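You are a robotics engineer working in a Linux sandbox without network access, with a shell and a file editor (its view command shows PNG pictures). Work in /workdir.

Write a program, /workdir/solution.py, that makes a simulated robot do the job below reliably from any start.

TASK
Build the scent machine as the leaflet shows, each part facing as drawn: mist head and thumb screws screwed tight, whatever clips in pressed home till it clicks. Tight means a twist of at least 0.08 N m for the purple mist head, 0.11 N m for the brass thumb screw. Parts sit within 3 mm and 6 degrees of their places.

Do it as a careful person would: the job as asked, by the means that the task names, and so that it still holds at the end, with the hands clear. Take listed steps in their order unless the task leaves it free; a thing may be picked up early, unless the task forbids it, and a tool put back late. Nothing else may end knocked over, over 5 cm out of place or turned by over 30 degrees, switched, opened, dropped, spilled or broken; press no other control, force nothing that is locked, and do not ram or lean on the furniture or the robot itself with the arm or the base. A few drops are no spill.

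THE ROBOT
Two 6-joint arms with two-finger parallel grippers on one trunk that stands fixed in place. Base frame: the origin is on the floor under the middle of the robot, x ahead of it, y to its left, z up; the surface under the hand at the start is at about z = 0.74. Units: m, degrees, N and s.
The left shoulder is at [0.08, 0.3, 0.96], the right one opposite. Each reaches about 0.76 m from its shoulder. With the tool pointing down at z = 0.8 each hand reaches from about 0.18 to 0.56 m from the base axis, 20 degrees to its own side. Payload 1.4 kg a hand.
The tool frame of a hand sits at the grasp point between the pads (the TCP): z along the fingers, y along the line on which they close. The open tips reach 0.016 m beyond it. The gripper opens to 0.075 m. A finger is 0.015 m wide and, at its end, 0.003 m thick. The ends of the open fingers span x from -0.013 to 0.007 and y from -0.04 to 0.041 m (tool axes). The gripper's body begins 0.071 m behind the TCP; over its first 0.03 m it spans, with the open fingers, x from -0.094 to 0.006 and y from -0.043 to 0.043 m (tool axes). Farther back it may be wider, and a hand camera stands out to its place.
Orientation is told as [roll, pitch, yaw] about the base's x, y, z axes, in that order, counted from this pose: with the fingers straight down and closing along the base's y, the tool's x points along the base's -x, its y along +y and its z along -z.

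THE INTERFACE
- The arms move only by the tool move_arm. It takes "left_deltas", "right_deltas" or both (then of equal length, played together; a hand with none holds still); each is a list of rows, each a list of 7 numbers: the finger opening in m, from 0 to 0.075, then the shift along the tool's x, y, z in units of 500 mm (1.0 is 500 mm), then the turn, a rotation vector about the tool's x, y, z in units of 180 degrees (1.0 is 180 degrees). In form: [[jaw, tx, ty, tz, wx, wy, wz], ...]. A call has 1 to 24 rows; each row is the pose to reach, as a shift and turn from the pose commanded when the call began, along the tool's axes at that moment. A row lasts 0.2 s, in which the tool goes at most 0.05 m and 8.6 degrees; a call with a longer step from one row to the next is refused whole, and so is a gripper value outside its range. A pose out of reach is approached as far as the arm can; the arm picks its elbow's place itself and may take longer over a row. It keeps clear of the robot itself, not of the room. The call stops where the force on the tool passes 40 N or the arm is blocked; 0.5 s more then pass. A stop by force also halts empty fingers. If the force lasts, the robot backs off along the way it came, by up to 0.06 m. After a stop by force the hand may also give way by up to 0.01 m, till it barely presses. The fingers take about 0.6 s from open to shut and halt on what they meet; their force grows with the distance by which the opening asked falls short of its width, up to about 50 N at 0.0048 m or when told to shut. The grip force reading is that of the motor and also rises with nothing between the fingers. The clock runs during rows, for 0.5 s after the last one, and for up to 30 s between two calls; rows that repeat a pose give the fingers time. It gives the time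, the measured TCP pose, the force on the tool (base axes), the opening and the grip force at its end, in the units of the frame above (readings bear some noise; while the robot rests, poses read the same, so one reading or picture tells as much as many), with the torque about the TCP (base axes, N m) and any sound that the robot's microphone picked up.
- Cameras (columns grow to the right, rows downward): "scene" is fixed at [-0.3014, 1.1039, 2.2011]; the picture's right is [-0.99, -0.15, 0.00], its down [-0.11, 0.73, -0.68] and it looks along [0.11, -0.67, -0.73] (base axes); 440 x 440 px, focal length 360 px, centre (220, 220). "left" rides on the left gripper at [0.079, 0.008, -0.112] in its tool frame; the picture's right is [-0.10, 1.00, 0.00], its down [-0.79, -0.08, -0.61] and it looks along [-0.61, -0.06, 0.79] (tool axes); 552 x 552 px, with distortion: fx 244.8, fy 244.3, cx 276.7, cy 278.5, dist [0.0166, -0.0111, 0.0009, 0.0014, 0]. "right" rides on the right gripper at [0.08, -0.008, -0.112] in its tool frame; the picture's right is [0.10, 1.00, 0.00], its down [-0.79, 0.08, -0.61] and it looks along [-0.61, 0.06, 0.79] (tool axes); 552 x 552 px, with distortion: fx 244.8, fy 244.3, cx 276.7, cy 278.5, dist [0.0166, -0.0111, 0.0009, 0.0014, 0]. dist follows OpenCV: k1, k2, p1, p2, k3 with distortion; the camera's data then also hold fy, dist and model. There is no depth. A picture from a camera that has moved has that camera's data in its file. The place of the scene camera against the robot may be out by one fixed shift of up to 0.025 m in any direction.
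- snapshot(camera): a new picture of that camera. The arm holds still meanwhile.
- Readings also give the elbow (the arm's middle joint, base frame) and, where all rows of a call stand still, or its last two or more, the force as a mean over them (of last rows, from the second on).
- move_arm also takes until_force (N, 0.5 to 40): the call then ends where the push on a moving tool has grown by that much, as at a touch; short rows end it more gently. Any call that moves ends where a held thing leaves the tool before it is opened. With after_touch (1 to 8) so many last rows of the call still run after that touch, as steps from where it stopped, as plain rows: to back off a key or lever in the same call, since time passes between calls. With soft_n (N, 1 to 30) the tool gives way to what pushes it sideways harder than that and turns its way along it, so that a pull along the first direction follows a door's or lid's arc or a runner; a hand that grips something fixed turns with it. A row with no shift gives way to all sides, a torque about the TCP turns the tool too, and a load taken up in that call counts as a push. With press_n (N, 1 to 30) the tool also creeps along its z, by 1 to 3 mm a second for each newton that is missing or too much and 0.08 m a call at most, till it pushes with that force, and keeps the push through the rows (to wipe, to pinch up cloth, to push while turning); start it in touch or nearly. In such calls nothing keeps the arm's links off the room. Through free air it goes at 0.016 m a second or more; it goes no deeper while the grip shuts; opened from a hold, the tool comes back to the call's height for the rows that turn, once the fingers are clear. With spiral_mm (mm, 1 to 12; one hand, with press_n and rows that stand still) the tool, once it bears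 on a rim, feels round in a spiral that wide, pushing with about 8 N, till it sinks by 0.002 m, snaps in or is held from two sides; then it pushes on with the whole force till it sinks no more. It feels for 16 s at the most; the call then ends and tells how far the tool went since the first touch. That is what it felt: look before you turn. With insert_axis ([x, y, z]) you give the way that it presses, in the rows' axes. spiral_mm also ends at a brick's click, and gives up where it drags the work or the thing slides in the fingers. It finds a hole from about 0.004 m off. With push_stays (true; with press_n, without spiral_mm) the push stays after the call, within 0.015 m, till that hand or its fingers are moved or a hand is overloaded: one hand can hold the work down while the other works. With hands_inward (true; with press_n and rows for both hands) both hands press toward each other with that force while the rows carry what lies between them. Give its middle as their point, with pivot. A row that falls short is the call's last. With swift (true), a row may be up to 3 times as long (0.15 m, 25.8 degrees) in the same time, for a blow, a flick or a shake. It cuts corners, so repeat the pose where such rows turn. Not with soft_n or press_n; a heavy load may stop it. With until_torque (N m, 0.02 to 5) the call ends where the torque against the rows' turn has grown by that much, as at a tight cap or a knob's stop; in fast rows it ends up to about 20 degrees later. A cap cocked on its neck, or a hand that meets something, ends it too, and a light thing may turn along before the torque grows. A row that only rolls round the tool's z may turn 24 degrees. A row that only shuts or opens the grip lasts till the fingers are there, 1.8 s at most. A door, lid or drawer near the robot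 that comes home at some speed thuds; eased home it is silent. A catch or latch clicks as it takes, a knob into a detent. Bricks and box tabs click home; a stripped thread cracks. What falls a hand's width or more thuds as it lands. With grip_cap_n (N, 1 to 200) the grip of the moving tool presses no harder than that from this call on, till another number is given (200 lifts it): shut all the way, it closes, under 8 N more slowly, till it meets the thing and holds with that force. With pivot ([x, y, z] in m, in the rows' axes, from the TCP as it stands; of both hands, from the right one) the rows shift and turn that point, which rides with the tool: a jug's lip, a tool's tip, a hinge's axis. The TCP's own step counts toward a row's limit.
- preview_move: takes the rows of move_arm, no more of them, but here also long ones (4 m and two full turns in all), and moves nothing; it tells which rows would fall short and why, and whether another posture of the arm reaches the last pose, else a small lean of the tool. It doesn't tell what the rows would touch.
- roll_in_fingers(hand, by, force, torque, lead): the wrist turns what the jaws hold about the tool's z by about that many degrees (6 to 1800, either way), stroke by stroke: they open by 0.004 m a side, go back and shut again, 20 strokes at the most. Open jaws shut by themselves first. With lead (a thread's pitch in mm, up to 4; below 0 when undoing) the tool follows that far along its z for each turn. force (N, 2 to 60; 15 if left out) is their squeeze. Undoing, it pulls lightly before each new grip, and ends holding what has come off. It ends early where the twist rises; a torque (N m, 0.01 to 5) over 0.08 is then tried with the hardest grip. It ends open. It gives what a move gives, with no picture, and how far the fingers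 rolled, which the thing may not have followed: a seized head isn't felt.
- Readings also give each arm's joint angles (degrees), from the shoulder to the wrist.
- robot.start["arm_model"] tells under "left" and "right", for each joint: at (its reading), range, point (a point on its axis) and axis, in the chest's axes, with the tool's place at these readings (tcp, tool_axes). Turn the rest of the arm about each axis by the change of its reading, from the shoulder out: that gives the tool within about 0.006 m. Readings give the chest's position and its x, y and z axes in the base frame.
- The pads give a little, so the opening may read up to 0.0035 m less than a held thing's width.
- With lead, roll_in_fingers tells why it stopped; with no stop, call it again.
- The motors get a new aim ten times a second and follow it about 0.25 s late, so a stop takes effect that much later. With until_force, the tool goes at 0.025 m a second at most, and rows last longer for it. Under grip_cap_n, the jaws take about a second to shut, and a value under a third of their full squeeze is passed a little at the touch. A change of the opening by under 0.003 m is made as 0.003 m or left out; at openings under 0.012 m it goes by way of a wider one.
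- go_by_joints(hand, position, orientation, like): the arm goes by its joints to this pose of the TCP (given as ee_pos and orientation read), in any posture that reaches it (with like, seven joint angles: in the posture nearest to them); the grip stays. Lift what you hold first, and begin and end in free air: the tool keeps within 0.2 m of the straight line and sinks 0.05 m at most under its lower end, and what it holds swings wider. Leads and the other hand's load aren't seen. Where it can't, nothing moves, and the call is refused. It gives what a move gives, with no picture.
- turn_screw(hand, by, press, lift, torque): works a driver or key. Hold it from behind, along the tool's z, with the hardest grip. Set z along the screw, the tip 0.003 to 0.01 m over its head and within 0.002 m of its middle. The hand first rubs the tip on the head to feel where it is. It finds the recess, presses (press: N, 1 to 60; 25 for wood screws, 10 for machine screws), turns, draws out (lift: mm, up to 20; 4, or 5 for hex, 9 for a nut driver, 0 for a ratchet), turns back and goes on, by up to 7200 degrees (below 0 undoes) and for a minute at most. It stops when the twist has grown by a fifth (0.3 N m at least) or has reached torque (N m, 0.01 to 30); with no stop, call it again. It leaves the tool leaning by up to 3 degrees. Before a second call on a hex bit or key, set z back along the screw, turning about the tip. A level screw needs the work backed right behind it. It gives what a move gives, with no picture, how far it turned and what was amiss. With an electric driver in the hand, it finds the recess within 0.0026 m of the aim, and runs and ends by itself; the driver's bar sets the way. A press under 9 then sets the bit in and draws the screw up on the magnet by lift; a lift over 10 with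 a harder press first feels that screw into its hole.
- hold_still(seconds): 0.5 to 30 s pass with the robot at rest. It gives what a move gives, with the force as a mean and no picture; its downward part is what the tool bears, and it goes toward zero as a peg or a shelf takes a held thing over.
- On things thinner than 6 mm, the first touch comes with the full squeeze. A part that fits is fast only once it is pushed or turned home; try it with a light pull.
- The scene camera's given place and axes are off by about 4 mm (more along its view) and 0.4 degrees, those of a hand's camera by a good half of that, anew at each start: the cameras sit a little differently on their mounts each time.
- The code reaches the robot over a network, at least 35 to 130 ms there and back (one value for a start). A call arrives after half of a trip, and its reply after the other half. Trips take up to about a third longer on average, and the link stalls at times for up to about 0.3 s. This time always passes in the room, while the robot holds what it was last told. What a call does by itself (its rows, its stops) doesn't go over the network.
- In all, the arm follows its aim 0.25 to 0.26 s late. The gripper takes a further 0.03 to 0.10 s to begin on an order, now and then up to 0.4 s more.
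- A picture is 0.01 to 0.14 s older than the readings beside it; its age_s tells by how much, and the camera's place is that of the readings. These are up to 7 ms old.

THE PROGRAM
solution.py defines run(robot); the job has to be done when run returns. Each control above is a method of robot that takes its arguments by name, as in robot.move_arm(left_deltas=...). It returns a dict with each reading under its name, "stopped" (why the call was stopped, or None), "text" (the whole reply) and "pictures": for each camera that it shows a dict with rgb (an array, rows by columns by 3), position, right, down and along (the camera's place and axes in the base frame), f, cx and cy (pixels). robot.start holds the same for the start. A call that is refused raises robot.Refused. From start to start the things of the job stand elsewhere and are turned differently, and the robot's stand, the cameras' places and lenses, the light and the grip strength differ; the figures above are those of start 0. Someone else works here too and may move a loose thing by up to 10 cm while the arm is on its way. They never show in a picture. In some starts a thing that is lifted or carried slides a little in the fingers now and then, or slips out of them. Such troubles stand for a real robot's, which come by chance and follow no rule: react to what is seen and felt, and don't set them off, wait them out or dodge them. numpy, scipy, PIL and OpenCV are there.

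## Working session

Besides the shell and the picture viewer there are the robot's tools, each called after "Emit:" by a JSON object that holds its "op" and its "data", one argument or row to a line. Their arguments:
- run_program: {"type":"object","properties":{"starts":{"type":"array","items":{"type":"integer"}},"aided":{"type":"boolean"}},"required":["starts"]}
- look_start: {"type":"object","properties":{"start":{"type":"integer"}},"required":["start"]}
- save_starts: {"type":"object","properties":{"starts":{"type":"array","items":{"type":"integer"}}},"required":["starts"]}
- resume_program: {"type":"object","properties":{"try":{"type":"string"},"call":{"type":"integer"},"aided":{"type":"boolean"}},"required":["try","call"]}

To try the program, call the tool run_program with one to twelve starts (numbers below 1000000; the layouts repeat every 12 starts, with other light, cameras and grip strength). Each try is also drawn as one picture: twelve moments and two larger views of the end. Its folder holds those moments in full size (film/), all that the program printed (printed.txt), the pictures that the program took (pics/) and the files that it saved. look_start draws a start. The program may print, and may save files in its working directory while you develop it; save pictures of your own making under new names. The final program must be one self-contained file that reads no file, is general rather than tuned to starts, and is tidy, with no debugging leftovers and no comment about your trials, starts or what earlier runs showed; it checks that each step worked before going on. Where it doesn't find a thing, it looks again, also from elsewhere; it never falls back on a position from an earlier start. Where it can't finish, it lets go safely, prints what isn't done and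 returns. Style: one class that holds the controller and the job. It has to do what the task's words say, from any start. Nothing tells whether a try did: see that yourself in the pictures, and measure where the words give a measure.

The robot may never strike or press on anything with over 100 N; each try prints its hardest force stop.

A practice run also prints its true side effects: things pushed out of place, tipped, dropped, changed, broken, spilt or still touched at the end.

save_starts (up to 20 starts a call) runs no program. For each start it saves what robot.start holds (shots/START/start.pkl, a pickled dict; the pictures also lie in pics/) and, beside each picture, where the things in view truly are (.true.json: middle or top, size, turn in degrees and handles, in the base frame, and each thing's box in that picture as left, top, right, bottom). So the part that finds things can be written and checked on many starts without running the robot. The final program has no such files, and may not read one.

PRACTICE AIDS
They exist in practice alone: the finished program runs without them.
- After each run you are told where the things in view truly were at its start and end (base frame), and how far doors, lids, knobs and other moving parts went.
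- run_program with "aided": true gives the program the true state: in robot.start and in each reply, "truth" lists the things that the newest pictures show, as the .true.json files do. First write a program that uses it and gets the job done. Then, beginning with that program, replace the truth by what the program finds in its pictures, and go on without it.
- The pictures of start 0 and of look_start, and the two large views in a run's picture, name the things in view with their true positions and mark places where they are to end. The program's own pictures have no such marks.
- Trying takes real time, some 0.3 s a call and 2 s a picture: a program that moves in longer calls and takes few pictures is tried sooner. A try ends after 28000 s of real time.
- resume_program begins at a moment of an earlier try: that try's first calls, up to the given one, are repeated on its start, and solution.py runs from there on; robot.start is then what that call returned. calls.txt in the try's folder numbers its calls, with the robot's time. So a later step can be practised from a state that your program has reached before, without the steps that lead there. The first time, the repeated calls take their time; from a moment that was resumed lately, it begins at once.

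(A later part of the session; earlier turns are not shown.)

View /workdir/pics/m.png

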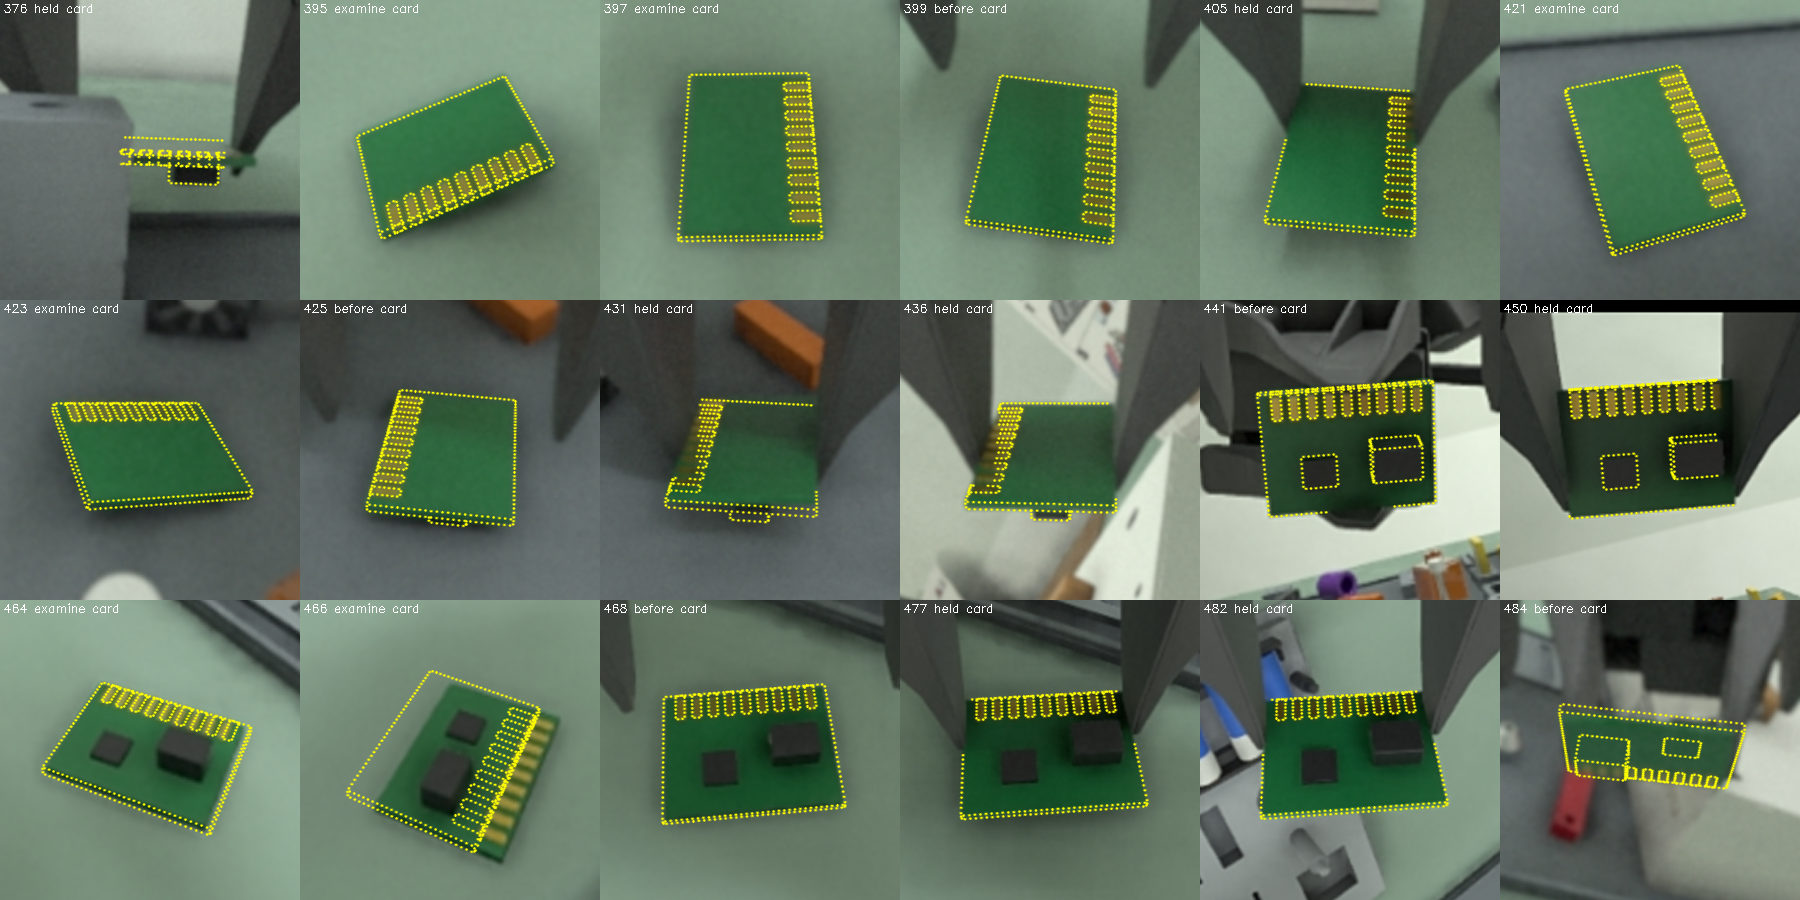

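```bash
cd /workdir; python3 dev/lg.py 051_start81 599 1100 'settled|anchor|register|bear|vote|spot|rose|  held|by machine' | cut -c1-200 | head -150; grep -n "def right_way_up" -A32 src/d_search.py; grep -n '"card"' -A4 src/b_shapes.py | head -20
```

```text
#599 t1020 r {n2, grip_cap_n: 15} F[1.3, -0.5, -0.6] w0.0 g0
609 TROUBLE there was no way to take the card
617 examine card [(1.09, 0.73, ([10.22, -5.96, 0.48, 1. , 0.05, 3.05])), (1.15, 0.79, ([10.33, -5.97, 0.65, 0.36, -0.19, 2.88]))]
617 plan card 17.2 bold right 2 38 [ -0.7 -13.0 0. ] tilts 10.1 90.0 z 27.0 [inf, inf, inf, 28.8, 17.3]
619 before card 1.19 0.75 [-0.59 0.98 -1.56 0.47 1.05 0.5 ]
#626 t1063 r {n2, grip_cap_n: 45} F[-1.0, 1.3, 6.4] w8.6 g50
626 TROUBLE the fingers shut to 9 mm on the card
634 examine card [(0.59, 0.32, ([ 8.58, 3.06, 0.53, -0.88, 5.73, -9.09])), (1.16, 0.8, ([ 6.34, 2.24, 0.97, -0.87, -0.56, -28.85]))]
634 plan card inf bold left [] 50 [ 0. 1.5 -12. ] tilts 89.1 180.0 z 27.0 [inf, inf, inf, inf]
#635 t1083 r {n2, grip_cap_n: 15} F[-0.4, -0.2, -0.5] w0.0 g0
646 TROUBLE there was no way to take the card
654 examine card [(0.16, 0.12, ([2.29, 3.66, 1.83, 1.89, 5.7 , 0.96])), (0.81, 0.64, ([ 25.29, -0.02, 4.8 , -168.7 , -59.59, -6.85]))]
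658 examine card [(1.15, 0.79, ([ 0.36, -0.56, -0.1 , -0.05, 0.02, 0.1 ])), (1.16, 0.79, ([ 0.29, -0.58, 0.08, -0.08, 0.02, 0.08]))]
658 plan card 13.6 bold right 2 38 [ 1.5 -13. 0. ] tilts 0.6 90.0 z 27.0 [inf, inf, inf, 25.2, 13.6]
661 before card 1.19 0.74 [ 0.2 0.11 -0.46 0.34 0.31 -0.42]
#668 t1136 r {n2, grip_cap_n: 45} F[1.0, 0.0, 3.3] w37.0 g50
673 HELD card 0.9 [-1.4 -0.0 0.4 -1.2 -0.6 0.0]
673 handover 0.0 [520. -50. 150.] [ 0.3 0.9 -0.2] [ 0.1 -0.9 -0.2] 50
678 HELD card 0.9 [-1.5 -0.0 0.5 -0.8 -0.4 0.2]
680 before card 1.32 0.87 [ 2.99 -6.66 0.06 -2.85 0.52 -0.5 ]
#684 t1166 l {n2, grip_cap_n: 45} F[-0.5, 0.4, 0.7] w48.8 g50
689 HELD card 1.3 [-0.2 0.0 -0.1 0.4 0.8 0.5]
689 handover 2.9 [460. 50. 150.] [ 0. -0.8 -0.5 ] [ 0.2 0.9 -0.3] 50
694 HELD card 1.1 [-0.0 0.0 -0.4 0.5 2.4 0.5]
696 before card 0.86 0.63 [ 0.36 -1.25 -0.72 1.35 -0.79 -0.44]
#701 t1204 r {n2, grip_cap_n: 45} F[-0.9, -0.6, -0.4] w48.8 g50
706 HELD card 1.0 [-1.2 0.0 3.1 -0.1 -1.0 -0.1]
709 HELD card 1.0 [-1.7 -0. 3.7 -0.5 -0.1 -0.3]
711 HELD card 1.1 [-2.5 0.0 5.2 -0.5 0.0 -0.3]
717 HELD card 1.1 [-2.9 0.0 5.7 -0.4 0.0 -0.3]
718 TRUE(ch) card [ 66.3 -21.8 40. ] yaw 0 tilt 1.0
721 lift [0.2 0.5 7.6]
721 lift [0.2 0.5 7.6]
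721 lift [-0.1 0.4 8.2]
727 dip -1 [ 0.4 -1.0 10.4 -6.1 0.0 -0.2]
729 slid [ 0.9 -2.5 10.8 -5.9 0.0 0.1]
730 slid [-0.6 0.2 11.2 -7.6 0.3 -0.5]
731 slid [-0.3 -2.3 8.7 -1.2 -0.0 -0.3]
734 lift [ 0.2 -3.0 8.5 ]
739 lift [-0.5 -3.3 8.4]
741 HELD card 1.1 [-1.9 0.2 3.5 -1.0 -1.1 -0.1]
743 HELD card 1.1 [-2.7 0.2 5. -1.0 -0.7 -0.1]
746 HELD card 1.1 [-2.4 0.2 4.4 -1.2 -0.9 -0.4]
749 TRUE(ch) card [ 64.3 -21.8 39. ] yaw 0 tilt 1.0
752 lift [1.4 1.3 8.7]
752 lift [1.4 1.3 8.7]
752 lift [1.5 1.3 8.5]
758 dip -1 [ 1.1 -1.6 11.1 -5.5 -0.2 -0.0]
760 slid [ 0.8 -2.0 11.6 -5.9 0.1 0.0]
761 slid [-0.2 0.9 11.9 -7.8 -0.0 -0.5]
762 slid [ 0.1 -1.7 9.3 -0.9 -0.1 -0.0]
765 lift [ 0.5 -1.8 9.1]
766 lift [-1.4 -2.1 10.7]
768 HELD card 1.0 [-2.0 0.2 3.6 -0.9 -1.3 -0.2]
770 HELD card 1.1 [-3.0 0.2 5.3 -1.1 -0.9 -0.4]
776 HELD card 1.0 [-3.4 0.2 5.8 -1.1 -0.9 -0.4]
781 TRUE(ch) card [ 66.4 -22.8 40. ] yaw 0 tilt 0.0
784 lift [ 1.6 -0.7 7.9]
784 lift [ 1.6 -0.7 7.9]
784 lift [ 1.3 -0.7 8.3]
792 dip -1 [ 0.3 -2.6 5.8 -6.0 0.0 -0.2]
794 slid [-0.1 -2.9 6.2 -6.3 0.3 -0.0]
795 slid [-1.0 0.8 5.1 -8.1 0.3 -0.3]
796 slid [-0.2 -2.2 7.3 -1.7 0.0 -0.2 ]
799 lift [-0.7 -2.1 7.5]
804 lift [-1.7 -0.6 3.4]
809 HELD card slid 1.1 [-3.8 -0.8 4.2 4.0 -1.3 -0.0]
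811 HELD card 1.1 [-0.4 0.0 0.7 0.3 0.0 0.1]
817 HELD card 1.1 [-0.4 0.0 0.5 0.3 -0.2 0.0]
820 TRUE(ch) card [ 64.4 -23.8 42. ] yaw 0 tilt 1.0
824 lift [0.0 1.4 2.2]
824 in line card [ 0.0 1.4 2.2 -0.0 0.1 -0.1]
831 is_in card 0.81 0.61 [ 0.53 0.13 3.46 0.2 0.35 -0.14]
831 TRUE(ch) card [ 66.4 -23.8 31. ] yaw 0 tilt 1.0
#832 t1403 r {n2, grip_cap_n: 15} F[0.3, 0.7, -0.1] w0.0 g0
839 touched [ 1.2 0.3 0.4 -0.1 -0.6 0.0]
845 TROUBLE the card did not click
853 is_in card 0.93 0.69 [ 3.33 0.15 1.81 0.01 10.3 -0.23]
853 TRUE(ch) card [ 66.3 -20.8 30. ] yaw 0 tilt 11.0
857 examine card [(0.9, 0.65, ([-0.02, -0.14, 0. , 0.38, -0.31, -0.18])), (0.9, 0.63, ([-0.03, 0.01, -0.03, -0.44, -0.35, -0.15]))]
857 plan card 2.7 right [] 50 [-0. -1.5 19. ] tilts 15.0 0.0 z 27.0 [inf, 24.3, 2.7, 21.0]
859 before card 1.15 0.71 [-0.09 -0.08 -0.72 0.06 0.63 0.19]
#863 t1451 r {n2, grip_cap_n: 45} F[-1.5, -0.8, 1.4] w51.2 g49
868 HELD card slid 0.9 [ 0.4 -0.7 3.5 2.8 1.0 -4.1]
870 HELD card 0.9 [-0.2 0.0 0.8 0.4 -0.0 -0.2]
872 HELD card 0.9 [-0.4 0.1 1.1 0.6 -0.2 -0.5]
874 HELD card 0.9 [-0.6 0.1 1.6 0.8 0.2 -0.6]
879 TRUE(ch) card [ 66.4 -25.8 45. ] yaw -4 tilt 6.0
883 lift [ 0.5 -0.0 4.2]
888 lift [ 2.1 -0.1 2.3]
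890 HELD card 0.9 [ 0.6 0.4 0.6 -0.1 3.2 -1.1]
892 HELD card 0.9 [ 0.5 0.4 0.9 -0.1 3.4 -1.2]
898 HELD card 1.0 [ 0.5 0.4 1.0 -0.0 3.6 -1.1]
903 TRUE(ch) card [ 67.4 -25.8 41. ] yaw -4 tilt 6.0
905 lift [ 0.9 -0.2 8.2 ]
905 lift [ 0.9 -0.2 8.2 ]
905 lift [ 0.8 -0.2 8.3]
912 dip -1 [-0.2 -3.5 6.0 -6.3 0.2 0.1]
914 slid [ 0.8 -4.2 4.8 -6.5 0.1 1.0]
915 slid [ 0. -1.2 2.4 -8.1 0. 1.4]
916 slid [ 1.1 -4.8 4.0 -2.2 -0.3 0.7]
919 lift [ 1.2 -5.1 3.9]
924 lift [ 0.0 -5.0 4.4]
926 HELD card 1.0 [ 1.5 0.7 -0.2 -0.5 4.8 -1.5]
928 HELD card 1.0 [ 1.3 0.6 0.0 -0.8 5.2 -2.1]
934 HELD card 1.0 [ 1.2 0.6 0.1 -0.9 5.2 -2.2]
936 TRUE(ch) card [ 68.4 -22.8 40. ] yaw -4 tilt 5.0
938 lift [1.4 0.1 8.8]
938 lift [1.4 0.1 8.8]
938 lift [1.5 0.1 8.6]
944 dip -1 [ 0.7 -2.6 10.4 -5.8 0.4 -0.1]
946 slid [ 0.4 -2.2 10.7 -6.0 0.1 0.1]
947 slid [-0.4 0.7 11.5 -8.2 0.3 -0.3]
948 slid [ 0.1 -3.4 9.4 -1.6 -0.1 -0.3]
951 lift [-0.3 -2.6 9.2 ]
952 lift [-0.2 -3.2 10.3]
954 HELD card 0.9 [ 1.7 0.7 -0.6 -0.8 4.9 -1.2 ]
956 HELD card 1.0 [ 1.7 0.8 -0.3 -0.9 5.2 -1.6]
962 HELD card 1.0 [ 1.5 0.7 -0.0 -1.2 5.5 -1.7]
967 TRUE(ch) card [ 69.4 -25.7 39. ] yaw -4 tilt 5.0
969 lift [-0.0 -0.2 9.0]
969 lift [-0.0 -0.2 9.0]
969 lift [ 0.2 -0.2 8.7 ]
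975 dip -1 [ 0.5 -1.7 10.1 -5.8 0.0 -0.0]
977 slid [ 1.0 -2.9 10.8 -6.1 0.2 0.0]
978 slid [-0.3 0.5 11.3 -7.9 0.5 -0.7]
979 slid [-0.2 -2.8 9.2 -1.5 -0.0 -0.2 ]
982 lift [-0.0 -3.5 9.1]
983 lift [ 0.3 -3.9 10.1]
985 HELD card 0.9 [ 1.7 0.8 -0.4 -1.0 4.9 -1.2 ]
987 HELD card 0.9 [ 1.8 0.9 -0.5 -1.0 5.0 -1.4 ]
996 HELD card slid 1.0 [ 1.4 -0.3 -0.2 3.0 3.3 1.0]
1001 TRUE(ch) card [ 67.4 -22.8 40. ] yaw 0 tilt 0.0
1005 lift [1.7 0.6 6.1]
1005 lift [1.7 0.6 6.1]
1005 lift [0.5 0.4 7.6]
1011 dip 1 [ 0.8 3.2 10.2 6.3 -0.1 -0.1 ]
1013 slid [ 0.5 3.2 10.4 6.1 -0. -0.0]
1014 slid [ 0.1 -1.9 10.9 7.6 -0.4 0.3]
1015 slid [-0.1 -1.0 8.1 0.7 -0.2 -0. ]
1018 lift [-0.1 -0.1 8.2]
1018 in line card [-0.1 -0.1 8.2 0.9 -0.3 -0.0]
1025 is_in card 0.43 0.30 [ -6.48 -1.61 3.02 -1.45 -13.87 -0.23]
1025 TRUE(ch) card [ 66.5 -32.8 28. ] yaw 0 tilt 35.0
1025 TROUBLE the card does not sit in its place
1033 is_in card 0.53 0.30 [ -6.98 -0.45 5.68 -3.64 -20.44 2.39]
1033 TRUE(ch) card [ 66.5 -32.8 28. ] yaw 0 tilt 35.0
1037 examine card [(0.61, 0.33, ([-0.12, -0.56, 0.67, 2.54, -0.57, 0.5 ])), (0.61, 0.35, ([ -6.02, 4.52, -2.8 , -154.91, 1.14, -68.99]))]
1037 plan card 11.4 bold left 1 50 [ 0. 6.8 -18.7] tilts 4.9 150.0 z 27.0 [inf, 26.3, inf, 23.1, 11.5]
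#1040 t1718 l {n6} F[-4.7, 5.2, -1.5] w71.9 g0 stops so far: 1, the hardest at 40 N | row 6 (left hand): the force on the tool passed its limit at 40 N (the readings are from after the stop)
242:def right_way_up(kind, views, T, up=(0, 0, 1)):
243-    """A part's pose, put right by its small features where its outline fits in several ways, else with its top up."""
244-    side = {"bridge": holes_side, "bottle": neck_side, "filter": pleats_way, "nozzle": spout_side}.get(kind)
245-    poses = (T @ side(views, T) if side else T) @ LOOK_ALIKE.get(kind, np.eye(4)[None])
246-    return poses[(poses[:, :3, 2] @ up).argmax()]
247-
248-
249-def dips_in(image, size):
250-    """By how much each pixel is darker than those around it, within that size, on all sides."""
251-    slant = np.eye(int(0.35 * size) * 2 + 1)
252-    lines = np.ones((1, size)), np.ones((size, 1)), slant, slant[::-1]
253-    return np.min([cv2.morphologyEx(image, cv2.MORPH_CLOSE, line.astype("u1")) for line in lines], 0) - image
254-
255-
256-def signs_of(kind, view):
257-    """How much each pixel suggests a part: by its colour, the nozzle also by its hole and the fan by its hub."""
258-    colour, grey = main_colour(SHAPES[kind]), view.image.min(2).astype("f4") / 64
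259-    fits = colour_table()[view.codes, COLOUR_INDEX[colour]]
260-    signs = cv2.blur(fits, (3, 3))
261-    if colour in ("white", "black"):
262-        signs -= cv2.medianBlur((255 * fits).astype("u1"), 61) / 255
263-    if kind == "nozzle":
264-        return 0.25 * signs + cv2.dilate(np.clip(dips_in(grey, 13) / 50, 0, 1), np.ones((5, 5)))
265-    if kind == "fan":
266-        return 0.3 * signs + 2 * cv2.blur(fits, (35, 35)) * np.clip(dips_in(-cv2.blur(grey, (5, 5)), 31) / 50, 0, 1)
267-    return signs
268-
269-
270-def calibrate(errors, sightings, mounts):
271-    """Fits the arms' errors and the landmarks' places to all sightings of landmarks; gives the errors."""
272-    marks = list({id(s.thing): s.thing for s in sightings}.values())
273-    usual = np.r_[[2.0] * 6, [0.5] * 3, 4, 4, 6, [0.8] * 3, [0.15] * 3]
274-    stacks = []
55:    "card": solid(placed(UPRIGHT, [box(50, 38, -1.2, 1.2, "green"), box(14, 10.2, 1.2, 9, "black", -13, 1.8),
56-                                   patch(10.2, 10.2, 1.25, "black", 9.1, 5.7)]
57-                         + [box(2.7, 7.9, -1.3, 1.3, "gold", x, -15) for x in range(-20, 21, 5)])),
58-    "bridge": solid([box(50, 14, -7, 7, "orange")] + [cylinder(7, -7.1, -6.3, None, x) for x in (-17, 17)]),
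59-    "bottle": solid([box(35, 35, -22.5, 12.5, "brown"), cylinder(17.5, 12.5, 23, "brown"), disc(8.5, 23, "brown")]),
--
70:    "strap": about("y", [0, 90]), "cell": about("y", [0, 90, 270]), "card": about("x", [90, 270, 0]),
71-    "bridge": about("x", [0]), "mist head": about("x", [90, 0, 180]), "screw": about("x", [0, 90, 180]),
72-    "tube": about("x", [0, 90, 180])}
73-COVER_TO_TRAY = at(y=-69)  # the kit comes with the cover on the back half of the parts tray
74-LANDMARKS = ("chassis", "parts tray", "fittings tray")
```

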